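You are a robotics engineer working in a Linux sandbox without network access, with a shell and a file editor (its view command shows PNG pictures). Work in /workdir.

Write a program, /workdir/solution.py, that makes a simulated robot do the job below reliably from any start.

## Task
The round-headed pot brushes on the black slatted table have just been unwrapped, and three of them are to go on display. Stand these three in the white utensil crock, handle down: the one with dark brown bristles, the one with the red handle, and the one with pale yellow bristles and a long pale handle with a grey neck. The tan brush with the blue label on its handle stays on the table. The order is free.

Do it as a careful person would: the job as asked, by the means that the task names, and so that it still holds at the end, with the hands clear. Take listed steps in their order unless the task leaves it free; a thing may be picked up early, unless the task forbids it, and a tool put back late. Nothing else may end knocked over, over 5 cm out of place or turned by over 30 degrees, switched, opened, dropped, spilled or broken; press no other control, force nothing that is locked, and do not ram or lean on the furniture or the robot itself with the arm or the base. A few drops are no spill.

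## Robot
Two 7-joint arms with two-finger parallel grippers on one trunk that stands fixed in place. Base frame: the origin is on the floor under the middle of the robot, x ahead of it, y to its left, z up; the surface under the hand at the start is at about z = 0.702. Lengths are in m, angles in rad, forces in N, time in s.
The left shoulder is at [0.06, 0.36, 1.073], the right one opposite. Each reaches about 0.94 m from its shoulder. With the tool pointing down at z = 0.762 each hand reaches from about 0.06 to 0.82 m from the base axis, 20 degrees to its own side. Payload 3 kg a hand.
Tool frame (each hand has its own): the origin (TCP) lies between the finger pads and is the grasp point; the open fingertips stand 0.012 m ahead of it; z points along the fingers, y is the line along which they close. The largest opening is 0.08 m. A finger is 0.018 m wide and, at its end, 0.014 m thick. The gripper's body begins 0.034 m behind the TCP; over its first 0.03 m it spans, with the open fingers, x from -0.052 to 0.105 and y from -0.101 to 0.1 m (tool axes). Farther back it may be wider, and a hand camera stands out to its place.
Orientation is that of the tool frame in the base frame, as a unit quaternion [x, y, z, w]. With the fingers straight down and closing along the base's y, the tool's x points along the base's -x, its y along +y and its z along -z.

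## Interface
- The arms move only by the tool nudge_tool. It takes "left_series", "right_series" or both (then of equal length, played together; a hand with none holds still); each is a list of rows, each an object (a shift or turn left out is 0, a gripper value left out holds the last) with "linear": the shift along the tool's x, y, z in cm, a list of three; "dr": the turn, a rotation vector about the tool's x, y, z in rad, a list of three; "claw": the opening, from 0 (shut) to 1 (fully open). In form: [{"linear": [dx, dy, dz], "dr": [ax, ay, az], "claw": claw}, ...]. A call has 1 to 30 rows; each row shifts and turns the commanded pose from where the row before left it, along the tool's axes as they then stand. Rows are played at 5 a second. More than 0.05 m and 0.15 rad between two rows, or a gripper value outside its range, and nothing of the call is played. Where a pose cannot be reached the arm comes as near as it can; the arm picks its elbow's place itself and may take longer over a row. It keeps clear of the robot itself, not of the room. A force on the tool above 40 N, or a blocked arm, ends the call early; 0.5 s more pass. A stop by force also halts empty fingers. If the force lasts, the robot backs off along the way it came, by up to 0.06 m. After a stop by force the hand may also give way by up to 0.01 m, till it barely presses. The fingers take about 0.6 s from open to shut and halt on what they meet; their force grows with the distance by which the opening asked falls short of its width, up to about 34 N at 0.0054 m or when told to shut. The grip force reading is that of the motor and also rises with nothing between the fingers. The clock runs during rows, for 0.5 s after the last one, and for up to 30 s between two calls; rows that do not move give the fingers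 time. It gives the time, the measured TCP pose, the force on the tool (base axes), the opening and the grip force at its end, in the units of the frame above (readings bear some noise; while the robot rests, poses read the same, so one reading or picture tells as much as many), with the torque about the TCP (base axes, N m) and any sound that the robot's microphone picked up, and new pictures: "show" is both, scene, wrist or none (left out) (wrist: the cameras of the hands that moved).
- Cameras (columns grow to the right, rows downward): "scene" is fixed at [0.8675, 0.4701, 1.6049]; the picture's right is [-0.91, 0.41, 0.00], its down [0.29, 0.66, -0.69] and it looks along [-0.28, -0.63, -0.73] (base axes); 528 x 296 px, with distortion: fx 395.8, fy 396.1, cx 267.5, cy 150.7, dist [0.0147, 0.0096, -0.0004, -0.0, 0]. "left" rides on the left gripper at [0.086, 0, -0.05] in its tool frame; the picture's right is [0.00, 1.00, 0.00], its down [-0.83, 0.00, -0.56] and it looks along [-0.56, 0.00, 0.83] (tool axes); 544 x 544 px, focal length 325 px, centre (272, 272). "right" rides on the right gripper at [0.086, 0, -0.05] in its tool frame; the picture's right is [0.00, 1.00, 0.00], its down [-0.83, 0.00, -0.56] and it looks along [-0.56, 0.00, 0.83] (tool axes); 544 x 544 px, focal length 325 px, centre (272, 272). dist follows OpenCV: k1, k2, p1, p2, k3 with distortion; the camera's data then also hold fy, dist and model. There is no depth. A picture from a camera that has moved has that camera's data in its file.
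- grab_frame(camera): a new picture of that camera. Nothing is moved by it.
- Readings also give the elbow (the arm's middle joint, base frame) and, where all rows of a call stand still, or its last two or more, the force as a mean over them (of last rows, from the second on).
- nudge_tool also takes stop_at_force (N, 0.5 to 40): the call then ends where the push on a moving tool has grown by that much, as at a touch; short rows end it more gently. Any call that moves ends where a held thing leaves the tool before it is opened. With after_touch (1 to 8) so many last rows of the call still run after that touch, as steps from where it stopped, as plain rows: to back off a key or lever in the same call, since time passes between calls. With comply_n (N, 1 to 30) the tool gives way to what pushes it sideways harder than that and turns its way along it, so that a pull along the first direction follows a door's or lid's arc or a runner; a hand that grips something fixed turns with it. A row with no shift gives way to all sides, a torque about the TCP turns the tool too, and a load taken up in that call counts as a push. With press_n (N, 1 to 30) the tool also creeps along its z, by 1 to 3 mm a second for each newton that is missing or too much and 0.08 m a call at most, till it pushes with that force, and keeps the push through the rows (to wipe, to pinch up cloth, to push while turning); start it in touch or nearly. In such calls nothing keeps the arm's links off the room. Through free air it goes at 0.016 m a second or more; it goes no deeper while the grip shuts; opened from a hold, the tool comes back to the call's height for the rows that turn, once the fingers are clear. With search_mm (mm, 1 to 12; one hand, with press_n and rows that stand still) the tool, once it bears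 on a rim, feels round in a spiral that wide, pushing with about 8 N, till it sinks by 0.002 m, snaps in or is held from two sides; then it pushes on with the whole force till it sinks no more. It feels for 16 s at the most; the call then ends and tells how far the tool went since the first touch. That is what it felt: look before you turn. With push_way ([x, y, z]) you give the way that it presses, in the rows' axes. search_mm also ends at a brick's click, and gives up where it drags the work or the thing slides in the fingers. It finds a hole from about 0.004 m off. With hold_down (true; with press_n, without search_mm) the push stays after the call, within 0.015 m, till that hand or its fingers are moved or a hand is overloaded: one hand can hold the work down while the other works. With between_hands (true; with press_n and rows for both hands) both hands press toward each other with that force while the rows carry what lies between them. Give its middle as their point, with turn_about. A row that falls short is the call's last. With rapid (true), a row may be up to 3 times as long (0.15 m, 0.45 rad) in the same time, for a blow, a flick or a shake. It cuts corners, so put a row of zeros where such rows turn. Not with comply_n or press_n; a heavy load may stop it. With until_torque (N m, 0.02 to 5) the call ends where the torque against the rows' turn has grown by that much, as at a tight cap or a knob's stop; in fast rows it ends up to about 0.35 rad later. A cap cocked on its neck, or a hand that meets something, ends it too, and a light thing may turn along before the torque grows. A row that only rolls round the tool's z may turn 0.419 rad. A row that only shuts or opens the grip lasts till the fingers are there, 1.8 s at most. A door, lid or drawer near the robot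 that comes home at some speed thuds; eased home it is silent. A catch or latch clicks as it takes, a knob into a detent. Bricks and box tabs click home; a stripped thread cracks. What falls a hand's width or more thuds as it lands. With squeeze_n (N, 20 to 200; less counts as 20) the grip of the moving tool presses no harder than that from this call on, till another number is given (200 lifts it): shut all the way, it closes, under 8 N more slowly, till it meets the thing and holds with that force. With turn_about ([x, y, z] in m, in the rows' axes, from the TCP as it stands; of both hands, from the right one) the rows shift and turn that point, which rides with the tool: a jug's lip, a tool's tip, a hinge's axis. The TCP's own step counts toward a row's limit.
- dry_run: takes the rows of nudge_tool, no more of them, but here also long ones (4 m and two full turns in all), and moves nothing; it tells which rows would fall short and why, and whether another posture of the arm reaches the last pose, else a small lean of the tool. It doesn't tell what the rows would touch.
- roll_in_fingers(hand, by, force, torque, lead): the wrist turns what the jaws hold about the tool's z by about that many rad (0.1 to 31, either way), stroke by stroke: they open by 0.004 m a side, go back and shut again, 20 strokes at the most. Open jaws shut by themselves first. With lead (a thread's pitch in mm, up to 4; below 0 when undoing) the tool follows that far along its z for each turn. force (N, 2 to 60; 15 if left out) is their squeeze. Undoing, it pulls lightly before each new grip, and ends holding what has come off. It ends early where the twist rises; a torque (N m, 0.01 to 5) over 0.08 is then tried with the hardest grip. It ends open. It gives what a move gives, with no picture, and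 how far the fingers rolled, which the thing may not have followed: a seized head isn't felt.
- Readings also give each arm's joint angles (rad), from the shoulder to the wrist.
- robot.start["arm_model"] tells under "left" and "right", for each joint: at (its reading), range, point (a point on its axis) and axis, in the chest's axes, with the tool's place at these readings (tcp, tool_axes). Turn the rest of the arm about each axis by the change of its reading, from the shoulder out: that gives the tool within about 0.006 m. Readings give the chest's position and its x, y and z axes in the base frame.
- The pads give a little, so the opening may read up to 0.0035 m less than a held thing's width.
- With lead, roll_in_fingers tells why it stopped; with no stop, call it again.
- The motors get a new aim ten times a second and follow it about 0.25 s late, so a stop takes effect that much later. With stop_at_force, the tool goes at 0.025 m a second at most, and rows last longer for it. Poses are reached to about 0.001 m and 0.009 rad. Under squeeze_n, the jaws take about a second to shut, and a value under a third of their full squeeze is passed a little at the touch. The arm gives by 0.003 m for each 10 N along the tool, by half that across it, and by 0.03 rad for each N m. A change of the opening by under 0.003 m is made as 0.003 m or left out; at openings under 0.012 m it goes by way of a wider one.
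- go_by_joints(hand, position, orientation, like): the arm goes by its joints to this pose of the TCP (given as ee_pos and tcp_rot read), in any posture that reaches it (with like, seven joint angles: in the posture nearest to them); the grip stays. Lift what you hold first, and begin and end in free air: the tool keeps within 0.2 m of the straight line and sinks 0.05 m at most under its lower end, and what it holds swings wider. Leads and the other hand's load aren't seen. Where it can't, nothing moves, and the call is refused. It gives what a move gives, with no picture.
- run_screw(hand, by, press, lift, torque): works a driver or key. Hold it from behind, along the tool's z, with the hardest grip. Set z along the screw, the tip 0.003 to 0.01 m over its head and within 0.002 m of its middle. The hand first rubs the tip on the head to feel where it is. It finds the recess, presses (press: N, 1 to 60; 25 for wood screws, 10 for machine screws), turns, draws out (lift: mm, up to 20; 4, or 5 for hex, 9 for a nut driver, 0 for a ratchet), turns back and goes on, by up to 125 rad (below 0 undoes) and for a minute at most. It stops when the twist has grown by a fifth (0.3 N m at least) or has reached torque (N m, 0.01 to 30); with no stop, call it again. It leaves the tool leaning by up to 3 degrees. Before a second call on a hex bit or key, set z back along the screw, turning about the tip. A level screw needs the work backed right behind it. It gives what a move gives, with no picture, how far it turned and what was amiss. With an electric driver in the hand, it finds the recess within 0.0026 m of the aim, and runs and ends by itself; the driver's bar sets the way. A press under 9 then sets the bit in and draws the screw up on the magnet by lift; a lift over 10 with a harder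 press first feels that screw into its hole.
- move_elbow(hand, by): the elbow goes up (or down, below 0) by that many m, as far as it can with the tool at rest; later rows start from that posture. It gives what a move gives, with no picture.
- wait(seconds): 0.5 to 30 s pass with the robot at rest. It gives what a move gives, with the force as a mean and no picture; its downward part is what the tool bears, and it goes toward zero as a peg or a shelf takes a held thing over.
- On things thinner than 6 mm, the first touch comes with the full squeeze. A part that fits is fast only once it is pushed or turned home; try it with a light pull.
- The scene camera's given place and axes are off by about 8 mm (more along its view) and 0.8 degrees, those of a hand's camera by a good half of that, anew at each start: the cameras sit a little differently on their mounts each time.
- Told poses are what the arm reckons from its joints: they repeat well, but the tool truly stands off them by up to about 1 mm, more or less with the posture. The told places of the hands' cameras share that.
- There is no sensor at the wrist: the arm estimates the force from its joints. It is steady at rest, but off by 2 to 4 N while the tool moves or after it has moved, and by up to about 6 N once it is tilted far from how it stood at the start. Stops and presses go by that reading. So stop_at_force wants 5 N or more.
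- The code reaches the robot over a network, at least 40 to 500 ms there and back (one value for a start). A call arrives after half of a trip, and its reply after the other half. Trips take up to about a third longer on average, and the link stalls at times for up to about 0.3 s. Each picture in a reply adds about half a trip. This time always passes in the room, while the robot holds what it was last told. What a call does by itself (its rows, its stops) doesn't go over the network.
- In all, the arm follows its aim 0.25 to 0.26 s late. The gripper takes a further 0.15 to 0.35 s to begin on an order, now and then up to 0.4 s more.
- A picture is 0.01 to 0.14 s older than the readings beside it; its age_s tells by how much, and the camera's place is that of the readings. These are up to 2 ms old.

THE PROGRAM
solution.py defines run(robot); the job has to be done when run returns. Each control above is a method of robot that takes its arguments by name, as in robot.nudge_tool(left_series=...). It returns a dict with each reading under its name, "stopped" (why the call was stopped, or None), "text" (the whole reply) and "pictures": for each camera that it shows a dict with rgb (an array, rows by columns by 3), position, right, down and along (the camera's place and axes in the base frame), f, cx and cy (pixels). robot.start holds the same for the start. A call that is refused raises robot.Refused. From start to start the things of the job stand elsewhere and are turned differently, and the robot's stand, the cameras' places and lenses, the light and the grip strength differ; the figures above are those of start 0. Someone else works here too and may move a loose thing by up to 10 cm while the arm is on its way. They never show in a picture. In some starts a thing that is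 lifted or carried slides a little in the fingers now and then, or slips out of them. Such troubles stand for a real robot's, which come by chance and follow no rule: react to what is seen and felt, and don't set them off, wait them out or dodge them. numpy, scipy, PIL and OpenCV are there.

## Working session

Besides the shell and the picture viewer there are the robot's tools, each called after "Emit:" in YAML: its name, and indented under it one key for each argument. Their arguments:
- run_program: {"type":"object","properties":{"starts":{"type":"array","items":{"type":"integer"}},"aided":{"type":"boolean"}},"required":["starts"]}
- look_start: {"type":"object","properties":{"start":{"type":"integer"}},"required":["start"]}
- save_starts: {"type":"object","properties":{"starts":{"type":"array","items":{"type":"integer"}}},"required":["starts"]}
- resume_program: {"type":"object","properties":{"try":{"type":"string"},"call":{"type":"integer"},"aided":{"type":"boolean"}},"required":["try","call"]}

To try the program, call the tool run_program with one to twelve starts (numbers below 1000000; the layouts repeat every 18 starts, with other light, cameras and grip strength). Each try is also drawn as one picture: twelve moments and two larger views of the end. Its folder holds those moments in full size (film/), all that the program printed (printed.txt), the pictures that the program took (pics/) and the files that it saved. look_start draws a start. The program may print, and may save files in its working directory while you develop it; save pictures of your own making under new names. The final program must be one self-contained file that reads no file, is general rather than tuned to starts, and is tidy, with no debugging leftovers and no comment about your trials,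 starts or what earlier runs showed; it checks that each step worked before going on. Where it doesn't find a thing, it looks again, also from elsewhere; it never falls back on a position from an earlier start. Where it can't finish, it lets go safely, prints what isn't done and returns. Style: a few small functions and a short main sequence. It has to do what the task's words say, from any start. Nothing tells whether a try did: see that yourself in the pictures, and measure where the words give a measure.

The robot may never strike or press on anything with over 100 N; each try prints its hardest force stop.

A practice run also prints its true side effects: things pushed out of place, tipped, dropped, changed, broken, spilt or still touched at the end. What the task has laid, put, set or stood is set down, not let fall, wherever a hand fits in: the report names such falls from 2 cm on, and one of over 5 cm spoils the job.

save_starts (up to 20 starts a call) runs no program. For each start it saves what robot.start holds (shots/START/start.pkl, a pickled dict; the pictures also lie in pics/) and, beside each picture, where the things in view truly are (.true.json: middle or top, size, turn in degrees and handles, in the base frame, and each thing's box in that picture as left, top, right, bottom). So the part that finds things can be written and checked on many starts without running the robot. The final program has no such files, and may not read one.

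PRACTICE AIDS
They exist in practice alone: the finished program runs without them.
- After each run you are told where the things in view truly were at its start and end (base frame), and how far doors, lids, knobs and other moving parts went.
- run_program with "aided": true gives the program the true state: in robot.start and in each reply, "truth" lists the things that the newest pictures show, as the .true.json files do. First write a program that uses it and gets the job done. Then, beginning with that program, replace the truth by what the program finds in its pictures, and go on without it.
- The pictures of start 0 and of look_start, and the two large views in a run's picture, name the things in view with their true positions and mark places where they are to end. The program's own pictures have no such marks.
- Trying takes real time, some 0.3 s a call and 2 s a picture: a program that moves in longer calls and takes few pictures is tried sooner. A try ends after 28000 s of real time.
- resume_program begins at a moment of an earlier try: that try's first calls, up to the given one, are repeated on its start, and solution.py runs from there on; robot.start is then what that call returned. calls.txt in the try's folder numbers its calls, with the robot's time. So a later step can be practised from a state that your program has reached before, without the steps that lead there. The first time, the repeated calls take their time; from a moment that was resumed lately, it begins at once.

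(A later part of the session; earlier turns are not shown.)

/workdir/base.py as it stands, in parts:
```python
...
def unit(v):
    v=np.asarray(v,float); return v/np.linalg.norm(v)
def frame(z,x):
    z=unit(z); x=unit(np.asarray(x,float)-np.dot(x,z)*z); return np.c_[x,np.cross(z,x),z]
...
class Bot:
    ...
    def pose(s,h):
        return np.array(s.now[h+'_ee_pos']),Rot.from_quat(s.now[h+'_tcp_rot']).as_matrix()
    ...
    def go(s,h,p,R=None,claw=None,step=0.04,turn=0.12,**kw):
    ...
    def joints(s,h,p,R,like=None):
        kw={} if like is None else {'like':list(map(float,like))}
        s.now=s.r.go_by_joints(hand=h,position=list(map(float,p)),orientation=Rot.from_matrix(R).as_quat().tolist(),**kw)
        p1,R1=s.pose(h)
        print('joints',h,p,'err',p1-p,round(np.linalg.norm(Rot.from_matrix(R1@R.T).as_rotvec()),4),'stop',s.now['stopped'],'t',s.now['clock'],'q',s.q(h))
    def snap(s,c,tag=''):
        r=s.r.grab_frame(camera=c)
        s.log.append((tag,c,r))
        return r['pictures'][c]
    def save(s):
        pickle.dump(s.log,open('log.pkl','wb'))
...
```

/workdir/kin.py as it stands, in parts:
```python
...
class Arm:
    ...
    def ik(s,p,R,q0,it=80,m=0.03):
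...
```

View /workdir/tmp/z.png

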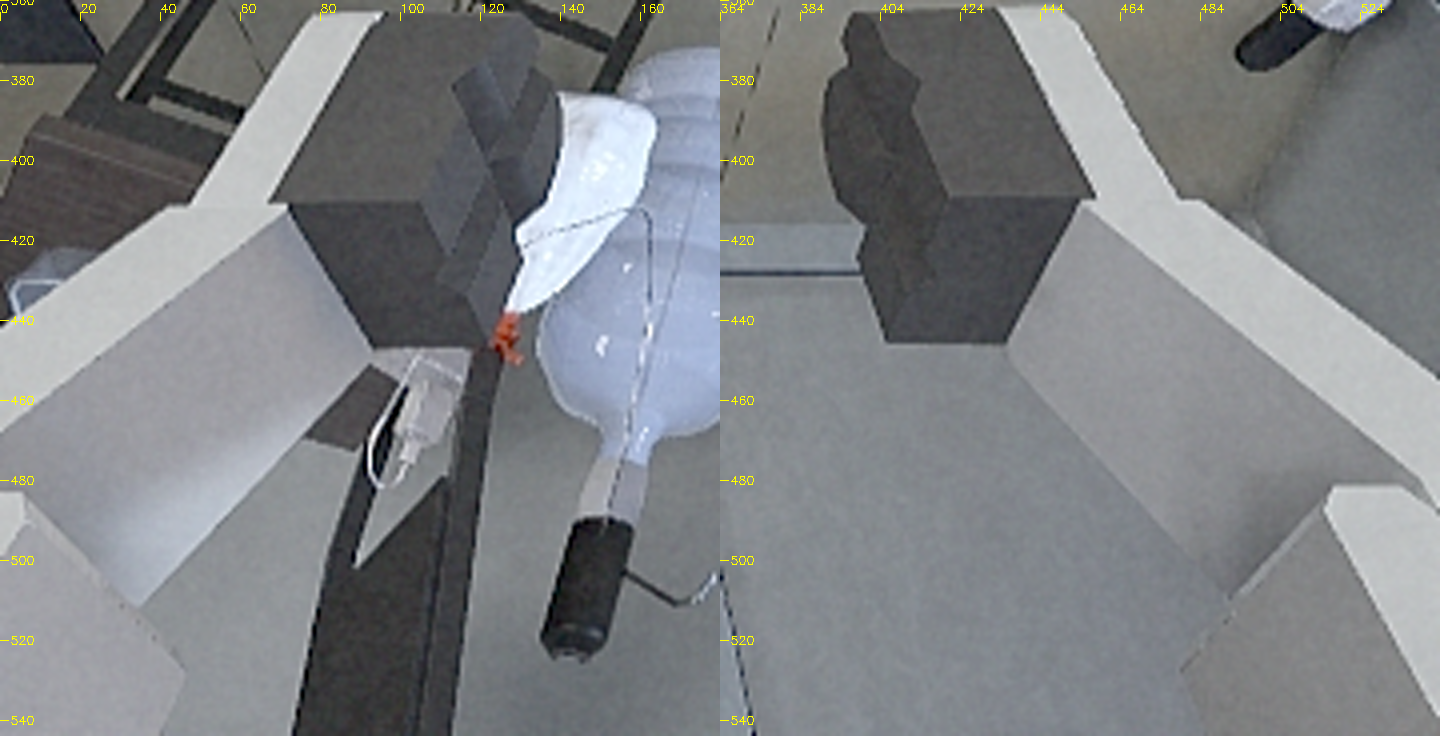

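```bash
cd /workdir; cat > ex3.py <<'E'
def rot(ax,deg): return Rot.from_rotvec(unit(ax)*np.radians(deg)).as_matrix()
DOWN=np.diag([-1.,1,-1]); Z=np.array([0,0,1.])
NAT=np.array([0.2,0.2,0.1,1.9,0,1.05,0.3])
def claw(b,h,w,**kw):
    b.now=b.r.nudge_tool(**{h+'_series':[{'claw':w/0.08}]*3},**kw)
    print('claw',h,w,b.now[h+'_grip_width'],b.now[h+'_grip_force'],b.now[h+'_wrist_force'],b.now['stopped'],b.now['clock'])
def truth(b,n):
    for t in b.log[-1][2]['truth']:
        if n in t['name'] or 'crock' in t['name']: print('   ',t['name'],t['centre'],t.get('yaw'),t.get('tilt'))
def J(b,h,p,R):
    q,ok=b.arm[h].ik(p,R,NAT,it=200)
    b.joints(h,p,R,q); print('   like',q,ok,b.now[h+'_grip_width'])
def one(b,name,end,head,s,lean,azim,tipoff,mouth,tipl,crock):
    A,B='right','left'
    u=unit(head-end); sh=np.linalg.norm(head-end)
    g=end+s*u; yaw=np.degrees(np.arctan2(u[1],u[0]))
    R=rot(Z,yaw)@rot([0,1,0],-lean)@DOWN
    print('=====',name)
    J(b,B,np.array([0.4,0.45,1.15]),DOWN)
    J(b,A,np.r_[g[:2]-0.08*u[:2],0.92],R); b.snap(A,'far'); truth(b,name)
    b.go(A,g-0.05*R[:,2],R,claw=0.45); b.snap(A,'pre'); truth(b,name)
    b.go(A,g-0.002*R[:,2],R,stop_at_force=8)
    claw(b,A,0)
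    if b.now[A+'_grip_width']<0.01: claw(b,A,0.04); b.go(A,g-0.2*R[:,2],R); return
    pA,RA=b.pose(A)
    ul=RA.T@u; hl=RA.T@(head-pA); nl=unit(np.array([0,0,1.])-ul[2]*ul)
    b.go(A,g-0.08*R[:,2],R,step=0.02)
    b.go(A,np.r_[g[:2]-0.1*u[:2],0.93],R)
    H=np.array([0.62,-0.08,1.0])
    uw=unit([0,1,1]); nw=unit([0,1,-1])
    RA=frame(nw,uw)@frame(nl,ul).T
    RB=frame(-uw,[-1,0,0])
    J(b,A,H-RA@hl,RA)
    J(b,B,H+0.12*uw,RB); claw(b,B,0.08)
    b.snap(B,'offer'); truth(b,name); b.snap(A,'offer')
    if b.now[A+'_grip_width']<0.01: print(b.now['text']); b.snap('scene'); truth(b,name); claw(b,A,0.08); return
    b.go(B,H+0.022*uw,RB,stop_at_force=8)
    claw(b,B,0)
    claw(b,A,0.06)
    pA,RA=b.pose(A)
    b.go(A,pA-0.1*RA[:,2],RA); b.snap(A,'given'); truth(b,name)
    J(b,A,np.array([0.4,-0.45,1.15]),DOWN)
    L=0.022+sh+tipl
    e=rot(Z,azim)[:,0]
    tip=np.r_[crock,0.715]+tipoff*e; m=np.r_[crock,0.862]+mouth*e
    ax=unit(m-tip)
    x=np.cross(e,Z); x=x if x[0]<0 else -x
    RB=frame(-ax,x)
    b.go(B,np.r_[H[:2],0.9+L+0.02],RB)
    b.go(B,m+(L+0.05)*ax,RB); b.snap(B,'over'); truth(b,name)
    if b.now[B+'_grip_width']<0.01: print(b.now['text']); b.snap('scene'); truth(b,name); claw(b,B,0.08); return
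    b.go(B,tip+(L+0.03)*ax,RB,stop_at_force=10)
    b.go(B,tip+(L-0.012)*ax,RB,stop_at_force=5,step=0.003); print(b.pose(B)[0]+L*b.pose(B)[1][:,2])
    claw(b,B,0.045)
    pB,RB=b.pose(B)
    b.go(B,pB+0.15*Z,RB); b.snap(B,'done'); truth(b,'pot brush')
def run(robot):
    b=Bot(robot)
    c=np.array([0.476,-0.051])
    try:
        one(b,'coir',np.array([0.7514,-0.0524,0.7212]),np.array([0.8778,-0.0138,0.7555]),0.06,15,90,-0.008,0.012,0,c)
        one(b,'nylon',np.array([0.6881,-0.1089,0.7142]),np.array([0.8912,-0.0991,0.7604]),0.115,13,215,0.01,0.033,0.02,c)
        one(b,'red',np.array([0.7147,-0.0855,0.7128]),np.array([0.878,-0.022,0.719]),0.07,5,330,0.01,0.033,0.02,c)
    finally: b.save()
E
cat kin.py base.py ex3.py > solution.py
```

```text
(no output)
```

Emit:
run_program:
  starts: [18,36,54,72,90,108,126,144]
  aided: true

```text
start 18: the program ran to its end; ended at 180 s after 84 calls; force stops 0; side effects: none; picture: runs/004_start18/film.png
truly, at the start (base frame, m): coir pot brush middle [0.827, -0.029, 0.746], turned 16.0 degrees; utensil crock middle [0.476, -0.051, 0.782], turned -22.0 degrees; nylon pot brush middle [0.798, -0.102, 0.739], turned 4.0 degrees; red-handled pot brush middle [0.806, -0.049, 0.716], turned 21.0 degrees; sauce ladle sleeve middle [0.649, -0.335, 0.709]; laundry brush middle [0.825, -0.339, 0.738], turned 5.0 degrees; flat brush sleeve middle [0.728, -0.4, 0.71]; laundry brush sleeve middle [0.822, -0.339, 0.718]; skimmer middle [0.842, -0.128, 0.713], turned 15.0 degrees
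truly, at the end (base frame, m): coir pot brush middle [0.478, -0.031, 0.8], turned 134.0 degrees; utensil crock middle [0.476, -0.051, 0.782], turned -22.0 degrees; nylon pot brush middle [0.44, -0.071, 0.84], turned -146.0 degrees; red-handled pot brush middle [0.507, -0.07, 0.826], turned -31.0 degrees
 -0.0001] 0.0024 stop None t 142.1 q [ 0.201  0.22   0.25   1.897  0.894  0.876 -0.108]
   like [ 0.1557  0.2217  0.2995  1.8983  0.8845  0.8674 -0.1029] True 0.0446
claw left 0.08 0.0796 0.1 [-3.0, 3.1, -2.7] None 144.1
    utensil crock [0.476, -0.051, 0.782] -22.0 0
    red-handled pot brush [0.62, -0.135, 0.945] 89.0 46
go left [ 0.62   -0.0644  1.0156] err [-0.0003 -0.0002 -0.0007] 0.0014 stop None F [-2.4, 1.5, -0.3] w 0.0796 t 149.8 q [ 0.246  0.408  0.347  1.831  0.895  0.686 -0.11 ]
claw left 0 0.0326 27.7 [-2.6, 1.6, -0.5] None 152.1
claw right 0.06 0.0599 0.0 [1.5, 0.9, 0.8] None 153.9
go right [ 0.62   -0.2291  0.9927] err [-0.0003 -0.0003  0.0001] 0.0028 stop None F [2.0, 0.1, 0.2] w 0.0599 t 155.3 q [-0.302  0.22   0.339  2.107  0.932  1.042 -2.122]
    utensil crock [0.476, -0.051, 0.782] -22.0 0
    red-handled pot brush [0.62, -0.135, 0.945] 89.0 45
joints right [ 0.4  -0.45  1.15] err [-0.0007 -0.0001 -0.0003] 0.0049 stop None t 159.5 q [-0.063 -0.668 -0.157  2.482 -0.099  1.328 -0.161]
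   like [-0.062  -0.6701 -0.1578  2.4829 -0.1009  1.3238 -0.1614] True 0.0599
go left [ 0.62   -0.08    1.1373] err [-0.0001 -0.0002  0.0005] 0.0026 stop None F [0.2, 0.2, -1.7] w 0.0326 t 163.2 q [ 0.679  0.787 -0.045  0.689  0.054  1.817  1.702]
go left [ 0.5404 -0.0882  1.1261] err [-0.0007  0.0011 -0.0004] 0.0019 stop None F [1.9, -1.3, -1.2] w 0.0326 t 164.6 q [ 0.763  0.435 -0.03   1.3    0.045  1.56   1.778]
    utensil crock [0.476, -0.051, 0.782] -22.0 0
    red-handled pot brush [0.527, -0.079, 1.028] -26.0 99
go left [ 0.5178 -0.0751  0.9593] err [ 0.0009 -0.0005  0.001 ] 0.0045 stop None F [1.8, -1.7, 0.2] w 0.0326 t 172.6 q [ 0.766  0.447 -0.019  1.712  0.049  1.131  1.772]
go left [ 0.5121 -0.0719  0.9179] err [ 0.0008 -0.0008  0.0074] 0.0019 stop stopped in row 15 (left hand): the force on the tool changed by as much as was asked; the commanded pose now lies on the row's line, as far along as the tool got F [1.4, 1.1, 0.3] w 0.0326 t 176.4 q [ 0.768  0.476 -0.017  1.761  0.051  1.058  1.772]
[ 0.4835 -0.0556  0.7107]
claw left 0.045 0.0446 0.1 [1.3, 1.0, 0.1] None 178.2
go left [ 0.5129 -0.0727  1.0753] err [-0.0003  0.0007  0.0006] 0.002 stop None F [-0.3, 1.2, -1.3] w 0.0446 t 179.8 q [ 0.763  0.33  -0.014  1.583  0.04   1.381  1.787]
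    coir pot brush [0.478, -0.031, 0.8] 134.0 83
    utensil crock [0.476, -0.051, 0.782] -22.0 0
    nylon pot brush [0.44, -0.071, 0.84] -146.0 107
    red-handled pot brush [0.507, -0.07, 0.826] -31.0 102

start 36: the program ran to its end; ended at 167 s after 84 calls; force stops 0; side effects: none; picture: runs/004_start36/film.png
truly, at the start (base frame, m): coir pot brush middle [0.827, -0.029, 0.746], turned 16.0 degrees; utensil crock middle [0.476, -0.051, 0.782], turned -22.0 degrees; nylon pot brush middle [0.798, -0.102, 0.739], turned 4.0 degrees; red-handled pot brush middle [0.806, -0.049, 0.716], turned 21.0 degrees
truly, at the end (base frame, m): coir pot brush middle [0.475, -0.03, 0.8], turned 107.0 degrees; utensil crock middle [0.476, -0.051, 0.782], turned -22.0 degrees; nylon pot brush middle [0.44, -0.071, 0.84], turned -123.0 degrees; red-handled pot brush middle [0.509, -0.067, 0.826], turned -30.0 degrees
.0007 -0.0005  0.0001] 0.0021 stop None t 132.0 q [ 0.183  0.218  0.271  1.901  0.894  0.869 -0.108]
   like [ 0.1558  0.2222  0.2997  1.8979  0.8843  0.8672 -0.103 ] True 0.0452
claw left 0.08 0.0799 0.0 [0.6, 1.3, 0.4] None 133.8
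    utensil crock [0.476, -0.051, 0.782] -22.0 0
    red-handled pot brush [0.621, -0.134, 0.946] 91.0 46
go left [ 0.62   -0.0644  1.0156] err [-0.0004  0.0006  0.0002] 0.0014 stop None F [0.1, 1.2, 2.4] w 0.0799 t 138.9 q [ 0.271  0.403  0.318  1.831  0.909  0.696 -0.117]
claw left 0 0.0327 34.3 [0.2, 1.3, 2.2] None 141.2
claw right 0.06 0.0597 0.1 [1.7, 1.1, -0.4] None 143.1
go right [ 0.6213 -0.2296  0.9947] err [-0.0007 -0.0003  0.0001] 0.0 stop None F [0.9, 0.8, -0.3] w 0.0597 t 144.3 q [-0.297  0.22   0.333  2.101  0.927  1.045 -2.121]
    utensil crock [0.476, -0.051, 0.782] -22.0 0
    red-handled pot brush [0.621, -0.134, 0.945] 91.0 45
joints right [ 0.4  -0.45  1.15] err [ 0.0006 -0.0002  0.0009] 0.0049 stop None t 148.1 q [-0.063 -0.665 -0.157  2.477 -0.098  1.328 -0.161]
   like [-0.062  -0.6697 -0.158   2.4831 -0.1009  1.3234 -0.1616] True 0.0597
go left [ 0.62   -0.08    1.1373] err [ 0.0003 -0.0001 -0.    ] 0.0026 stop None F [0.0, 0.7, 0.3] w 0.0327 t 151.3 q [ 0.688  0.784 -0.068  0.698  0.07   1.813  1.693]
go left [ 0.5404 -0.0882  1.1261] err [0.     0.001  0.0002] 0.0036 stop None F [0.8, 1.5, -0.4] w 0.0327 t 152.6 q [ 0.778  0.435 -0.054  1.3    0.056  1.555  1.77 ]
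    utensil crock [0.476, -0.051, 0.782] -22.0 0
    red-handled pot brush [0.528, -0.08, 1.028] -32.0 99
go left [ 0.5178 -0.0751  0.9593] err [ 0.0001 -0.0006  0.0004] 0.0027 stop None F [0.8, 0.3, 1.2] w 0.0327 t 160.3 q [ 0.787  0.447 -0.04   1.712  0.056  1.134  1.766]
go left [ 0.5121 -0.0719  0.9179] err [ 0.0013 -0.001   0.0081] 0.0046 stop stopped in row 15 (left hand): the force on the tool changed by as much as was asked; the commanded pose now lies on the row's line, as far along as the tool got F [-0.1, 0.7, 0.6] w 0.0327 t 163.9 q [ 0.785  0.478 -0.037  1.756  0.059  1.063  1.765]
[ 0.4835 -0.0557  0.7114]
claw left 0.045 0.0446 0.2 [-0.3, 1.2, 0.4] None 165.4
go left [ 0.5134 -0.0729  1.076 ] err [-0.0004  0.001   0.    ] 0.0 stop None F [-0.2, 0.6, 0.3] w 0.0446 t 166.9 q [ 0.78   0.332 -0.035  1.58   0.047  1.384  1.78 ]
    coir pot brush [0.475, -0.03, 0.8] 107.0 84
    utensil crock [0.476, -0.051, 0.782] -22.0 0
    nylon pot brush [0.44, -0.071, 0.84] -123.0 108
    red-handled pot brush [0.509, -0.067, 0.826] -30.0 102

start 54: the program ran to its end; ended at 204 s after 84 calls; force stops 0; side effects: none; picture: runs/004_start54/film.png
truly, at the start (base frame, m): coir pot brush middle [0.827, -0.029, 0.746], turned 16.0 degrees; utensil crock middle [0.476, -0.051, 0.782], turned -22.0 degrees; nylon pot brush middle [0.798, -0.102, 0.739], turned 4.0 degrees; red-handled pot brush middle [0.806, -0.049, 0.716], turned 21.0 degrees; sauce ladle sleeve middle [0.649, -0.335, 0.709]
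truly, at the end (base frame, m): coir pot brush middle [0.478, -0.03, 0.8], turned 114.0 degrees; utensil crock middle [0.476, -0.051, 0.782], turned -22.0 degrees; nylon pot brush middle [0.442, -0.077, 0.842], turned -143.0 degrees; red-handled pot brush middle [0.506, -0.069, 0.826], turned -29.0 degrees
0024 stop None t 161.0 q [ 0.201  0.216  0.248  1.897  0.894  0.876 -0.108]
   like [ 0.1554  0.2218  0.2993  1.8982  0.8844  0.8678 -0.1032] True 0.0445
claw left 0.08 0.0797 0.1 [0.1, -0.4, 2.2] None 163.7
    utensil crock [0.476, -0.051, 0.782] -22.0 0
    red-handled pot brush [0.62, -0.133, 0.945] 89.0 45
go left [ 0.62   -0.0644  1.0156] err [ 0.0005  0.0002 -0.0003] 0.0024 stop None F [-0.5, -1.5, 1.6] w 0.0797 t 170.1 q [ 0.243  0.408  0.351  1.829  0.892  0.688 -0.108]
claw left 0 0.0326 22.0 [0.4, -0.7, 1.3] None 172.3
claw right 0.06 0.0602 0.0 [-2.7, 0.5, -1.5] None 175.4
go right [ 0.6203 -0.2306  0.9943] err [-0.0005 -0.0001  0.0005] 0.0032 stop None F [-2.2, 0.9, -1.5] w 0.0602 t 177.0 q [-0.286  0.218  0.318  2.103  0.935  1.054 -2.126]
    utensil crock [0.476, -0.051, 0.782] -22.0 0
    red-handled pot brush [0.62, -0.134, 0.945] 89.0 45
joints right [ 0.4  -0.45  1.15] err [ 0.     -0.0001  0.0002] 0.0028 stop None t 181.5 q [-0.065 -0.668 -0.155  2.482 -0.098  1.325 -0.166]
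   like [-0.0616 -0.6699 -0.1576  2.4827 -0.1006  1.324  -0.1609] True 0.0602
go left [ 0.62   -0.08    1.1373] err [-0.0005  0.0004  0.0003] 0.0044 stop None F [-0.7, -1.5, -0.7] w 0.0326 t 185.1 q [ 0.681  0.771 -0.045  0.719  0.051  1.801  1.7  ]
go left [ 0.5404 -0.0882  1.1261] err [-0.0001  0.0003  0.0003] 0.0021 stop None F [-3.0, -2.2, 0.4] w 0.0326 t 186.7 q [ 0.761  0.435 -0.028  1.299  0.044  1.559  1.777]
    utensil crock [0.476, -0.051, 0.782] -22.0 0
    red-handled pot brush [0.527, -0.081, 1.029] -27.0 99
go left [ 0.5178 -0.0751  0.9593] err [ 0.     -0.001   0.0003] 0.0069 stop None F [-2.4, -2.9, 0.2] w 0.0326 t 195.1 q [ 0.764  0.445 -0.016  1.717  0.051  1.126  1.772]
go left [ 0.5121 -0.0719  0.9179] err [0.0009 0.0001 0.0064] 0.0039 stop stopped in row 15 (left hand): the force on the tool changed by as much as was asked; the commanded pose now lies on the row's line, as far along as the tool got F [-0.6, -2.1, -0.8] w 0.0326 t 199.2 q [ 0.766  0.476 -0.016  1.763  0.047  1.058  1.775]
[ 0.4834 -0.0543  0.7097]
claw left 0.045 0.0445 0.1 [-0.5, -2.1, -0.8] None 201.2
go left [ 0.5131 -0.0719  1.0743] err [ 0.0005 -0.0001  0.0008] 0.0033 stop None F [-0.9, -0.1, -1.0] w 0.0445 t 203.0 q [ 0.763  0.335 -0.012  1.58   0.037  1.382  1.787]
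    coir pot brush [0.478, -0.03, 0.8] 114.0 84
    utensil crock [0.476, -0.051, 0.782] -22.0 0
    nylon pot brush [0.442, -0.077, 0.842] -143.0 105
    red-handled pot brush [0.506, -0.069, 0.826] -29.0 103

start 72: the program ran to its end; ended at 179 s after 84 calls; force stops 0; side effects: none; picture: runs/004_start72/film.png
truly, at the start (base frame, m): coir pot brush middle [0.827, -0.029, 0.746], turned 16.0 degrees; utensil crock middle [0.476, -0.051, 0.782], turned -22.0 degrees; nylon pot brush middle [0.798, -0.102, 0.739], turned 4.0 degrees; red-handled pot brush middle [0.806, -0.049, 0.716], turned 21.0 degrees
truly, at the end (base frame, m): coir pot brush middle [0.477, -0.03, 0.8], turned 137.0 degrees; utensil crock middle [0.476, -0.051, 0.782], turned -22.0 degrees; nylon pot brush middle [0.441, -0.07, 0.839], turned -134.0 degrees; red-handled pot brush middle [0.507, -0.067, 0.826], turned -30.0 degrees
009] 0.0042 stop None t 140.6 q [ 0.188  0.216  0.264  1.901  0.892  0.869 -0.106]
   like [ 0.1554  0.2216  0.299   1.8977  0.8842  0.8684 -0.1028] True 0.0446
claw left 0.08 0.0796 0.0 [1.3, 3.8, 1.9] None 142.3
    utensil crock [0.476, -0.051, 0.782] -22.0 0
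    red-handled pot brush [0.621, -0.134, 0.945] 90.0 46
go left [ 0.62   -0.0644  1.0156] err [-0.0008 -0.0004  0.0005] 0.0024 stop None F [1.2, 4.9, 2.9] w 0.0796 t 147.6 q [ 0.278  0.401  0.312  1.833  0.913  0.691 -0.117]
claw left 0 0.0326 37.0 [1.7, 3.9, 2.2] None 149.7
claw right 0.06 0.0601 0.0 [-0.1, -0.2, -1.0] None 151.6
go right [ 0.6204 -0.2303  0.9939] err [ 0.0002  0.0014 -0.0002] 0.0021 stop None F [-1.5, -0.7, -1.0] w 0.0601 t 153.7 q [-0.29   0.223  0.326  2.101  0.935  1.047 -2.128]
    utensil crock [0.476, -0.051, 0.782] -22.0 0
    red-handled pot brush [0.621, -0.135, 0.945] 90.0 46
joints right [ 0.4  -0.45  1.15] err [ 0.0001  0.0004 -0.0001] 0.0045 stop None t 157.6 q [-0.066 -0.668 -0.154  2.482 -0.096  1.325 -0.168]
   like [-0.0616 -0.6696 -0.1576  2.4817 -0.1006  1.3245 -0.1609] True 0.0601
go left [ 0.62   -0.08    1.1373] err [-0.0002  0.0002  0.0005] 0.0053 stop None F [1.0, 2.0, -1.0] w 0.0326 t 161.3 q [ 0.688  0.778 -0.068  0.707  0.07   1.808  1.691]
go left [ 0.5404 -0.0882  1.1261] err [ 0.0005  0.0003 -0.    ] 0.0026 stop None F [0.7, 2.0, -0.4] w 0.0326 t 162.7 q [ 0.782  0.443 -0.056  1.286  0.054  1.567  1.772]
    utensil crock [0.476, -0.051, 0.782] -22.0 0
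    red-handled pot brush [0.527, -0.078, 1.029] -30.0 100
go left [ 0.5178 -0.0751  0.9593] err [-0.0008  0.0003 -0.0006] 0.0031 stop None F [1.5, 0.8, -1.1] w 0.0326 t 170.5 q [ 0.787  0.449 -0.042  1.714  0.059  1.136  1.766]
go left [ 0.5121 -0.0719  0.9179] err [ 0.0018 -0.0014  0.0067] 0.0059 stop stopped in row 14 (left hand): the force on the tool changed by as much as was asked; the commanded pose now lies on the row's line, as far along as the tool got F [-0.4, 1.6, 0.0] w 0.0326 t 174.1 q [ 0.787  0.482 -0.038  1.752  0.059  1.065  1.765]
[ 0.4841 -0.0555  0.7101]
claw left 0.045 0.0446 0.0 [-0.3, 1.5, -0.3] None 175.8
go left [ 0.5139 -0.0733  1.0746] err [-0.0014  0.0008 -0.0009] 0.004 stop None F [0.3, 2.7, -0.4] w 0.0446 t 178.1 q [ 0.784  0.333 -0.037  1.585  0.047  1.377  1.782]
    coir pot brush [0.477, -0.03, 0.8] 137.0 84
    utensil crock [0.476, -0.051, 0.782] -22.0 0
    nylon pot brush [0.441, -0.07, 0.839] -134.0 109
    red-handled pot brush [0.507, -0.067, 0.826] -30.0 103

start 90: the program ran to its end; ended at 88 s after 53 calls; force stops 0; side effects: none; picture: runs/004_start90/film.png
truly, at the start (base frame, m): coir pot brush middle [0.827, -0.029, 0.746], turned 16.0 degrees; utensil crock middle [0.476, -0.051, 0.782], turned -22.0 degrees; nylon pot brush middle [0.798, -0.102, 0.739], turned 4.0 degrees; red-handled pot brush middle [0.806, -0.049, 0.716], turned 21.0 degrees
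truly, at the end (base frame, m): coir pot brush middle [0.477, -0.037, 0.799], turned 88.0 degrees; utensil crock middle [0.476, -0.051, 0.782], turned -22.0 degrees; nylon pot brush middle [0.783, -0.084, 0.726], turned 15.0 degrees; red-handled pot brush middle [0.801, -0.026, 0.716], turned 35.0 degrees; sisal pot brush middle [0.809, -0.12, 0.719], turned 8.0 degrees; skimmer middle [0.842, -0.129, 0.713], turned 15.0 degrees; wok turner middle [0.87, -0.171, 0.711], turned 10.0 degrees; ladle sleeve middle [0.849, -0.273, 0.711]; laundry brush middle [0.825, -0.339, 0.738], turned 5.0 degrees; laundry brush sleeve middle [0.822, -0.339, 0.718]; sauce ladle sleeve middle [0.649, -0.335, 0.709]; flat brush sleeve middle [0.728, -0.4, 0.71]; shoe brush sleeve middle [0.978, -0.377, 0.714]
n pot brush [0.786, -0.09, 0.733] 10.0 29
clock: 71.5
left_ee_pos: [0.6198, 0.0049, 1.0856]
left_tcp_rot: [0.002, 0.924, -0.383, 0.0]
left_wrist_force: [0.8, 2.2, -0.5]
left_mean force: [0.79, 2.21, -0.52]
left_wrist_torque: [0.04, 0.2, -0.29]
left_grip_width: 0.0799
left_grip_force: 0.0
left_joint angles: [0.211, 0.218, 0.237, 1.895, 0.897, 0.88, -0.112]
left_elbow: [0.1991, 0.3099, 1.3641]
right_ee_pos: [0.6209, -0.1481, 0.9354]
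right_tcp_rot: [0.655, -0.65, -0.274, -0.272]
right_wrist_force: [-2.0, -0.4, 0.8]
right_mean force: [-2.02, -0.41, 0.82]
right_wrist_torque: [-0.02, 0.19, -0.52]
right_grip_width: 0.0
right_grip_force: 21.0
right_joint angles: [-0.175, 0.351, 0.401, 2.094, 0.96, 0.817, -2.101]
right_elbow: [0.2431, -0.36, 1.3441]
left joints allow a turn about the tool's z of: [3.491, -2.094]
chest position: [0.0, -0.0, 1.0729]
chest axes: [[1.0, 0.0, 0.0], [0.0, 1.0, 0.0], [0.0, 0.0, 1.0]]
    utensil crock [0.476, -0.051, 0.782] -22.0 0
    nylon pot brush [0.786, -0.09, 0.733] 10.0 29
claw right 0.08 0.0797 0.1 [-1.7, -0.3, 1.4] None 73.5
===== red
joints left [0.4  0.45 1.15] err [-0.0004  0.0002  0.0005] 0.0045 stop None t 75.8 q [-0.066 -0.674 -0.154  2.484 -0.099  1.323 -0.164]
   like [-0.0616 -0.6699 -0.1577  2.4826 -0.1008  1.324  -0.1611] True 0.0799
joints right [ 0.7054 -0.0891  0.92  ] err [ 0.0002 -0.0003  0.0002] 0.0026 stop None t 79.5 q [ 0.284  0.583  0.133  1.66  -0.103  0.817  0.089]
   like [ 0.2713  0.5845  0.1473  1.6605 -0.1136  0.8173  0.0943] True 0.0797
    utensil crock [0.476, -0.051, 0.782] -22.0 0
    red-handled pot brush [0.804, -0.039, 0.716] 28.0 3
go right [ 0.7758 -0.0617  0.7651] err [-0.0008  0.0003 -0.0003] 0.0038 stop None F [-1.6, -1.8, -2.3] w 0.0358 t 81.3 q [ 0.328  1.108  0.101  1.147 -0.126  0.81   0.082]
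    utensil crock [0.476, -0.051, 0.782] -22.0 0
    red-handled pot brush [0.804, -0.039, 0.716] 28.0 3
go right [ 0.7797 -0.0602  0.7173] err [-0.003   0.0001  0.0352] 0.0045 stop stopped in row 1 (right hand): the force on the tool changed by as much as was asked; the commanded pose now lies on the row's line, as far along as the tool got F [0.7, -1.0, -0.5] w 0.0358 t 83.0 q [ 0.333  1.141  0.098  1.121 -0.127  0.796  0.084]
claw right 0 0.0 20.6 [0.5, -0.8, -0.6] None 84.6
claw right 0.04 0.04 0.1 [0.5, -0.8, -0.6] None 86.1
go right [ 0.7637 -0.0665  0.9145] err [ 0.0009  0.0001 -0.0007] 0.0039 stop None F [-1.1, -0.9, -2.3] w 0.04 t 87.7 q [ 0.309  0.801  0.122  1.3   -0.105  0.958  0.075]

start 108: the program ran to its end; ended at 170 s after 84 calls; force stops 0; side effects: none; picture: runs/004_start108/film.png
truly, at the start (base frame, m): coir pot brush middle [0.827, -0.029, 0.746], turned 16.0 degrees; utensil crock middle [0.476, -0.051, 0.782], turned -22.0 degrees; nylon pot brush middle [0.798, -0.102, 0.739], turned 4.0 degrees; red-handled pot brush middle [0.806, -0.049, 0.716], turned 21.0 degrees
truly, at the end (base frame, m): coir pot brush middle [0.478, -0.03, 0.8], turned 136.0 degrees; utensil crock middle [0.476, -0.051, 0.782], turned -22.0 degrees; nylon pot brush middle [0.44, -0.072, 0.84], turned -137.0 degrees; red-handled pot brush middle [0.505, -0.07, 0.826], turned -31.0 degrees
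.0001] 0.0021 stop None t 134.6 q [ 0.202  0.216  0.246  1.901  0.899  0.874 -0.112]
   like [ 0.1555  0.2223  0.2996  1.8977  0.8843  0.8676 -0.1031] True 0.0447
claw left 0.08 0.0797 0.0 [-2.8, -1.2, -0.9] None 136.3
    utensil crock [0.476, -0.051, 0.782] -22.0 0
    red-handled pot brush [0.62, -0.133, 0.944] 90.0 46
go left [ 0.62   -0.0644  1.0156] err [-0.0001 -0.0005  0.0004] 0.0021 stop None F [-2.4, -0.7, 1.1] w 0.0797 t 141.4 q [ 0.243  0.407  0.351  1.831  0.897  0.684 -0.112]
claw left 0 0.0326 37.0 [-2.1, 0.9, 1.0] None 144.2
claw right 0.06 0.0596 0.0 [-0.1, -0.7, 3.3] None 146.0
go right [ 0.6199 -0.2306  0.9943] err [-0.0009  0.0008 -0.0004] 0.0 stop None F [-1.6, 0.1, 1.1] w 0.0596 t 147.3 q [-0.272  0.216  0.307  2.105  0.932  1.051 -2.124]
    utensil crock [0.476, -0.051, 0.782] -22.0 0
    red-handled pot brush [0.619, -0.135, 0.944] 90.0 46
joints right [ 0.4  -0.45  1.15] err [ 0.     -0.0004 -0.0001] 0.0045 stop None t 151.0 q [-0.066 -0.668 -0.154  2.482 -0.101  1.325 -0.162]
   like [-0.0619 -0.6695 -0.1578  2.4826 -0.1008  1.3236 -0.1613] True 0.0596
go left [ 0.62   -0.08    1.1373] err [ 0.0004 -0.0003  0.0007] 0.0091 stop None F [-0.2, 1.2, -0.9] w 0.0326 t 154.4 q [ 0.677  0.796 -0.044  0.677  0.056  1.824  1.693]
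go left [ 0.5404 -0.0882  1.1261] err [ 0.0003  0.0008 -0.0012] 0.0089 stop None F [-0.4, 0.6, -1.3] w 0.0326 t 155.7 q [ 0.764  0.442 -0.031  1.29   0.042  1.567  1.782]
    utensil crock [0.476, -0.051, 0.782] -22.0 0
    red-handled pot brush [0.526, -0.079, 1.028] -28.0 100
go left [ 0.5178 -0.0751  0.9593] err [ 0.0004 -0.0011  0.0008] 0.0074 stop None F [0.6, -1.4, -1.0] w 0.0326 t 163.3 q [ 0.766  0.445 -0.019  1.716  0.052  1.129  1.775]
go left [ 0.5121 -0.0719  0.9179] err [ 0.0003 -0.0002  0.0067] 0.0074 stop stopped in row 15 (left hand): the force on the tool changed by as much as was asked; the commanded pose now lies on the row's line, as far along as the tool got F [-0.7, 0.8, -0.9] w 0.0326 t 166.9 q [ 0.766  0.476 -0.016  1.761  0.051  1.059  1.766]
[ 0.4825 -0.0548  0.71  ]
claw left 0.045 0.0446 0.0 [-1.0, 0.9, -1.4] None 168.6
go left [ 0.5124 -0.0721  1.0746] err [0.0001 0.0006 0.0006] 0.0 stop None F [-0.5, -0.8, -0.8] w 0.0446 t 170.1 q [ 0.761  0.33  -0.012  1.585  0.042  1.382  1.78 ]
    coir pot brush [0.478, -0.03, 0.8] 136.0 84
    utensil crock [0.476, -0.051, 0.782] -22.0 0
    nylon pot brush [0.44, -0.072, 0.84] -137.0 107
    red-handled pot brush [0.505, -0.07, 0.826] -31.0 103

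start 126: the program ran to its end; ended at 196 s after 84 calls; force stops 0; side effects: none; picture: runs/004_start126/film.png
truly, at the start (base frame, m): coir pot brush middle [0.827, -0.029, 0.746], turned 16.0 degrees; utensil crock middle [0.476, -0.051, 0.782], turned -22.0 degrees; nylon pot brush middle [0.798, -0.102, 0.739], turned 4.0 degrees; red-handled pot brush middle [0.806, -0.049, 0.716], turned 21.0 degrees
truly, at the end (base frame, m): coir pot brush middle [0.476, -0.03, 0.8], turned 125.0 degrees; utensil crock middle [0.476, -0.051, 0.782], turned -22.0 degrees; nylon pot brush middle [0.44, -0.075, 0.842], turned -145.0 degrees; red-handled pot brush middle [0.507, -0.069, 0.826], turned -30.0 degrees
0.0001 -0.0004 -0.0004] 0.0021 stop None t 155.4 q [ 0.213  0.218  0.237  1.899  0.904  0.873 -0.113]
   like [ 0.1554  0.2217  0.2993  1.8979  0.8842  0.868  -0.1029] True 0.0447
claw left 0.08 0.0797 0.0 [-0.2, 2.7, -0.8] None 157.6
    utensil crock [0.476, -0.051, 0.782] -22.0 0
    red-handled pot brush [0.62, -0.135, 0.945] 89.0 46
go left [ 0.62   -0.0644  1.0156] err [ 0.0004 -0.0001 -0.0001] 0.0021 stop None F [0.4, 2.1, 1.2] w 0.0797 t 163.7 q [ 0.244  0.408  0.347  1.829  0.895  0.688 -0.112]
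claw left 0 0.0326 33.4 [0.2, 1.7, 1.2] None 165.9
claw right 0.06 0.06 0.1 [0.0, 1.0, 0.4] None 167.8
go right [ 0.6209 -0.2305  0.9928] err [-0.0016  0.0002  0.0004] 0.0028 stop None F [-0.7, 0.2, -2.1] w 0.06 t 169.4 q [-0.281  0.218  0.314  2.105  0.932  1.047 -2.122]
    utensil crock [0.476, -0.051, 0.782] -22.0 0
    red-handled pot brush [0.62, -0.135, 0.944] 89.0 45
joints right [ 0.4  -0.45  1.15] err [0.0001 0.0003 0.0005] 0.0028 stop None t 173.8 q [-0.066 -0.668 -0.154  2.482 -0.096  1.325 -0.164]
   like [-0.0617 -0.6696 -0.1576  2.4824 -0.1006  1.3239 -0.1609] True 0.06
go left [ 0.62   -0.08    1.1373] err [-0.0006  0.0009  0.0017] 0.0046 stop None F [-0.2, 1.0, 1.1] w 0.0326 t 177.2 q [ 0.681  0.773 -0.047  0.712  0.054  1.806  1.698]
go left [ 0.5404 -0.0882  1.1261] err [ 0.0008 -0.0001 -0.0019] 0.0028 stop None F [-0.2, 1.1, -1.4] w 0.0326 t 178.8 q [ 0.763  0.443 -0.031  1.29   0.047  1.562  1.778]
    utensil crock [0.476, -0.051, 0.782] -22.0 0
    red-handled pot brush [0.527, -0.081, 1.026] -26.0 99
go left [ 0.5178 -0.0751  0.9593] err [0.0001 0.0007 0.0011] 0.0091 stop None F [1.5, 1.4, -1.4] w 0.0326 t 187.1 q [ 0.768  0.447 -0.021  1.71   0.049  1.143  1.775]
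go left [ 0.5121 -0.0719  0.9179] err [ 0.0006 -0.0004  0.0082] 0.005 stop stopped in row 14 (left hand): the force on the tool changed by as much as was asked; the commanded pose now lies on the row's line, as far along as the tool got F [-0.1, 0.7, 0.1] w 0.0326 t 191.0 q [ 0.771  0.475 -0.019  1.763  0.045  1.058  1.773]
[ 0.4841 -0.0547  0.7114]
claw left 0.045 0.0446 0.2 [-0.2, 0.8, -0.1] None 192.9
go left [ 0.5128 -0.0723  1.0761] err [-0.0001  0.0003  0.0003] 0.0 stop None F [0.4, 2.5, -1.3] w 0.0446 t 194.7 q [ 0.766  0.33  -0.016  1.585  0.037  1.381  1.785]
    coir pot brush [0.476, -0.03, 0.8] 125.0 84
    utensil crock [0.476, -0.051, 0.782] -22.0 0
    nylon pot brush [0.44, -0.075, 0.842] -145.0 105
    red-handled pot brush [0.507, -0.069, 0.826] -30.0 103

start 144: the program ran to its end; ended at 161 s after 84 calls; force stops 0; side effects: none; picture: runs/004_start144/film.png
truly, at the start (base frame, m): coir pot brush middle [0.827, -0.029, 0.746], turned 16.0 degrees; utensil crock middle [0.476, -0.051, 0.782], turned -22.0 degrees; nylon pot brush middle [0.798, -0.102, 0.739], turned 4.0 degrees; red-handled pot brush middle [0.806, -0.049, 0.716], turned 21.0 degrees; sauce ladle sleeve middle [0.649, -0.335, 0.709]; flat brush sleeve middle [0.728, -0.4, 0.71]; laundry brush middle [0.825, -0.339, 0.738], turned 5.0 degrees; laundry brush sleeve middle [0.822, -0.339, 0.718]
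truly, at the end (base frame, m): coir pot brush middle [0.479, -0.038, 0.8], turned 42.0 degrees; utensil crock middle [0.476, -0.051, 0.782], turned -22.0 degrees; nylon pot brush middle [0.454, -0.07, 0.827], turned -98.0 degrees; red-handled pot brush middle [0.507, -0.07, 0.826], turned -28.0 degrees
 0.0007] 0.0047 stop None t 125.9 q [ 0.201  0.218  0.251  1.897  0.894  0.873 -0.11 ]
   like [ 0.1555  0.2223  0.2994  1.8974  0.8841  0.8679 -0.1028] True 0.0447
claw left 0.08 0.0797 0.0 [0.8, -2.2, 3.3] None 127.5
    utensil crock [0.476, -0.051, 0.782] -22.0 0
    red-handled pot brush [0.62, -0.135, 0.945] 89.0 46
go left [ 0.62   -0.0644  1.0156] err [ 0.0004 -0.0007  0.0001] 0.0047 stop None F [0.9, -2.9, 2.1] w 0.0797 t 132.7 q [ 0.248  0.408  0.346  1.829  0.894  0.684 -0.11 ]
claw left 0 0.0326 32.0 [0.3, -2.9, 2.1] None 134.7
claw right 0.06 0.0601 0.0 [-1.3, -2.0, -0.1] None 136.4
go right [ 0.6206 -0.23    0.9937] err [-0.0002 -0.     -0.0009] 0.0 stop None F [-0.8, -2.3, -0.9] w 0.0601 t 137.6 q [-0.281  0.222  0.316  2.101  0.932  1.047 -2.122]
    utensil crock [0.476, -0.051, 0.782] -22.0 0
    red-handled pot brush [0.62, -0.135, 0.945] 89.0 45
joints right [ 0.4  -0.45  1.15] err [-0.0002 -0.0001 -0.0001] 0.0075 stop None t 141.2 q [-0.068 -0.674 -0.152  2.487 -0.099  1.318 -0.159]
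   like [-0.0617 -0.6693 -0.1576  2.4823 -0.1006  1.3237 -0.1611] True 0.0601
go left [ 0.62   -0.08    1.1373] err [-0.0005  0.0005  0.0003] 0.0086 stop None F [-0.2, -0.7, 0.1] w 0.0326 t 144.3 q [ 0.681  0.756 -0.045  0.747  0.054  1.785  1.696]
go left [ 0.5404 -0.0882  1.1261] err [-0.0002 -0.0011  0.0002] 0.0073 stop None F [0.6, -0.1, -0.2] w 0.0326 t 146.2 q [ 0.761  0.447 -0.028  1.278  0.047  1.574  1.777]
    utensil crock [0.476, -0.051, 0.782] -22.0 0
    red-handled pot brush [0.526, -0.081, 1.028] -25.0 99
go left [ 0.5178 -0.0751  0.9593] err [ 0.0007 -0.0001  0.0002] 0.0041 stop None F [0.7, -1.2, -0.4] w 0.0326 t 153.7 q [ 0.766  0.445 -0.019  1.716  0.047  1.129  1.777]
go left [ 0.5121 -0.0719  0.9179] err [ 0.0017 -0.0013  0.0079] 0.0041 stop stopped in row 14 (left hand): the force on the tool changed by as much as was asked; the commanded pose now lies on the row's line, as far along as the tool got F [-0.7, -1.0, 1.0] w 0.0326 t 157.2 q [ 0.768  0.476 -0.016  1.761  0.049  1.052  1.775]
[ 0.4852 -0.0567  0.711 ]
claw left 0.045 0.0446 0.0 [-0.9, -0.7, 0.7] None 158.8
go left [ 0.5138 -0.0732  1.0758] err [-0.0007  0.0009 -0.001 ] 0.0 stop None F [0.4, 1.4, 0.0] w 0.0446 t 160.9 q [ 0.763  0.332 -0.014  1.585  0.04   1.375  1.791]
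    coir pot brush [0.479, -0.038, 0.8] 42.0 86
    utensil crock [0.476, -0.051, 0.782] -22.0 0
    nylon pot brush [0.454, -0.07, 0.827] -98.0 121
    red-handled pot brush [0.507, -0.07, 0.826] -28.0 102
```

```bash
cd /workdir; sed -n '/===== nylon/,/^clock/p' runs/004_start90/printed.txt | cut -c1-330; echo; sed -n '/===== coir/,/===== nylon/p' runs/004_start90/printed.txt | grep -E "brush|claw" | cut -c1-130; echo 144; grep -E "brush|^\[|=====" runs/004_start144/printed.txt | cut -c1-130; cat runs/004_start90/calls.txt | sed -n 1,16p | tr '\n' ';'
```

```text
===== nylon
joints left [0.4  0.45 1.15] err [ 0.0002 -0.0003  0.0003] 0.004 stop None t 51.5 q [-0.065 -0.672 -0.155  2.484 -0.098  1.319 -0.164]
   like [-0.0616 -0.6699 -0.1577  2.4826 -0.1008  1.324  -0.1611] True 0.0449
joints right [ 0.7222 -0.1073  0.92  ] err [ 0.0001 -0.0002 -0.0007] 0.002 stop None t 54.2 q [ 0.295  0.56   0.087  1.738 -0.197  0.637  0.463]
   like [ 0.308   0.5596  0.0729  1.7386 -0.1839  0.6361  0.454 ] True 0.0598
    utensil crock [0.476, -0.051, 0.782] -22.0 0
    nylon pot brush [0.798, -0.102, 0.739] 2.0 19
go right [ 0.7889 -0.104   0.7884] err [-0.0001  0.0007  0.0011] 0.002 stop None F [-1.4, -1.7, -0.8] w 0.0358 t 55.8 q [ 0.297  0.984  0.061  1.353 -0.201  0.597  0.433]
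    utensil crock [0.476, -0.051, 0.782] -22.0 0
    nylon pot brush [0.798, -0.102, 0.739] 2.0 19
go right [ 0.7997 -0.1035  0.7416] err [-0.0002 -0.0003 -0.0008] 0.002 stop None F [-1.8, -1.3, 0.4] w 0.0358 t 58.4 q [ 0.298  1.127  0.054  1.22  -0.197  0.585  0.424]
claw right 0 0.0155 27.0 [-0.9, -1.0, 0.1] None 60.0
go right [ 0.7821 -0.1044  0.8176] err [-0.0001 -0.     -0.0018] 0.003 stop stopped in row 4 (right hand): the held thing left the tool; the commanded pose is now the measured one F [0.0, -3.3, -0.8] w 0.0 t 61.4 q [ 0.298  0.909  0.061  1.417 -0.194  0.609  0.431]
go right [ 0.7027 -0.1082  0.93  ] err [-0.0003 -0.0004 -0.0004] 0.0026 stop None F [-0.8, 0.0, -1.8] w 0.0 t 62.7 q [ 0.312  0.492  0.075  1.824 -0.188  0.618  0.469]
joints right [ 0.6207 -0.1479  0.9355] err [-0.0001  0.0002  0.0003] 0.0041 stop None t 67.0 q [-0.175  0.349  0.403  2.096  0.962  0.815 -2.103]
   like [-0.1488  0.3447  0.3755  2.0964  0.9742  0.8169 -2.1103] True 0.0
joints left [0.62   0.0049 1.0849] err [-0.0001 -0.0001  0.0006] 0.004 stop None t 69.9 q [ 0.213  0.218  0.237  1.895  0.897  0.88  -0.112]
   like [ 0.1556  0.2217  0.2994  1.8982  0.8845  0.8678 -0.1032] True 0.0449
claw left 0.08 0.0799 0.0 [0.8, 2.2, -0.5] None 71.5
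    utensil crock [0.476, -0.051, 0.782] -22.0 0
    nylon pot brush [0.786, -0.09, 0.733] 10.0 29
clock: 71.5

    coir pot brush [0.827, -0.029, 0.746] 16.0 17
    coir pot brush [0.827, -0.029, 0.746] 16.0 17
claw right 0 0.0188 27.1 [1.2, -0.9, -0.5] None 9.9
claw left 0.08 0.0799 0.1 [2.1, 1.2, 0.1] None 20.1
    coir pot brush [0.621, -0.122, 0.966] 87.0 42
claw left 0 0.0326 26.9 [0.2, 3.2, -0.4] None 26.6
claw right 0.06 0.0598 0.0 [-2.6, 1.2, 1.0] None 28.4
    coir pot brush [0.622, -0.12, 0.964] 88.0 42
    coir pot brush [0.479, -0.025, 0.994] 79.0 80
claw left 0.045 0.0449 0.1 [2.1, -0.1, 0.3] None 47.9
    coir pot brush [0.477, -0.037, 0.799] 88.0 76
    nylon pot brush [0.798, -0.102, 0.739] 2.0 19
    red-handled pot brush [0.803, -0.042, 0.716] 22.0 3
144
===== coir
    coir pot brush [0.827, -0.029, 0.746] 16.0 17
    coir pot brush [0.827, -0.029, 0.746] 16.0 17
    coir pot brush [0.621, -0.122, 0.966] 88.0 42
    coir pot brush [0.621, -0.121, 0.965] 88.0 41
    coir pot brush [0.477, -0.027, 0.993] 83.0 78
[ 0.4775 -0.0575  0.7174]
    coir pot brush [0.477, -0.042, 0.797] 85.0 71
    nylon pot brush [0.798, -0.102, 0.739] 2.0 19
    red-handled pot brush [0.803, -0.042, 0.716] 21.0 3
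===== nylon
    nylon pot brush [0.798, -0.102, 0.739] 2.0 19
    nylon pot brush [0.798, -0.102, 0.739] 2.0 19
    nylon pot brush [0.62, -0.147, 0.932] 90.0 46
    nylon pot brush [0.62, -0.147, 0.931] 90.0 45
    nylon pot brush [0.425, -0.086, 1.04] -146.0 99
[ 0.469  -0.0565  0.7144]
    coir pot brush [0.48, -0.041, 0.798] 100.0 73
    nylon pot brush [0.44, -0.073, 0.841] -145.0 106
    red-handled pot brush [0.803, -0.042, 0.716] 21.0 3
===== red
    red-handled pot brush [0.803, -0.042, 0.716] 21.0 3
    red-handled pot brush [0.803, -0.042, 0.716] 21.0 3
    red-handled pot brush [0.62, -0.135, 0.945] 89.0 46
    red-handled pot brush [0.62, -0.135, 0.945] 89.0 45
    red-handled pot brush [0.526, -0.081, 1.028] -25.0 99
[ 0.4852 -0.0567  0.711 ]
    coir pot brush [0.479, -0.038, 0.8] 42.0 86
    nylon pot brush [0.454, -0.07, 0.827] -98.0 121
    red-handled pot brush [0.507, -0.07, 0.826] -28.0 102
1 1.5 s go_by_joints;2 4.1 s go_by_joints;3 4.2 s grab_frame;4 5.7 s nudge_tool;5 5.8 s grab_frame;6 8.3 s nudge_tool;7 9.9 s nudge_tool;8 11.2 s nudge_tool;9 12.7 s nudge_tool;10 16.6 s go_by_joints;11 19.0 s go_by_joints;12 20.1 s nudge_tool;13 20.2 s grab_frame;14 20.3 s grab_frame;15 24.9 s nudge_tool;16 26.6 s nudge_tool;
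```

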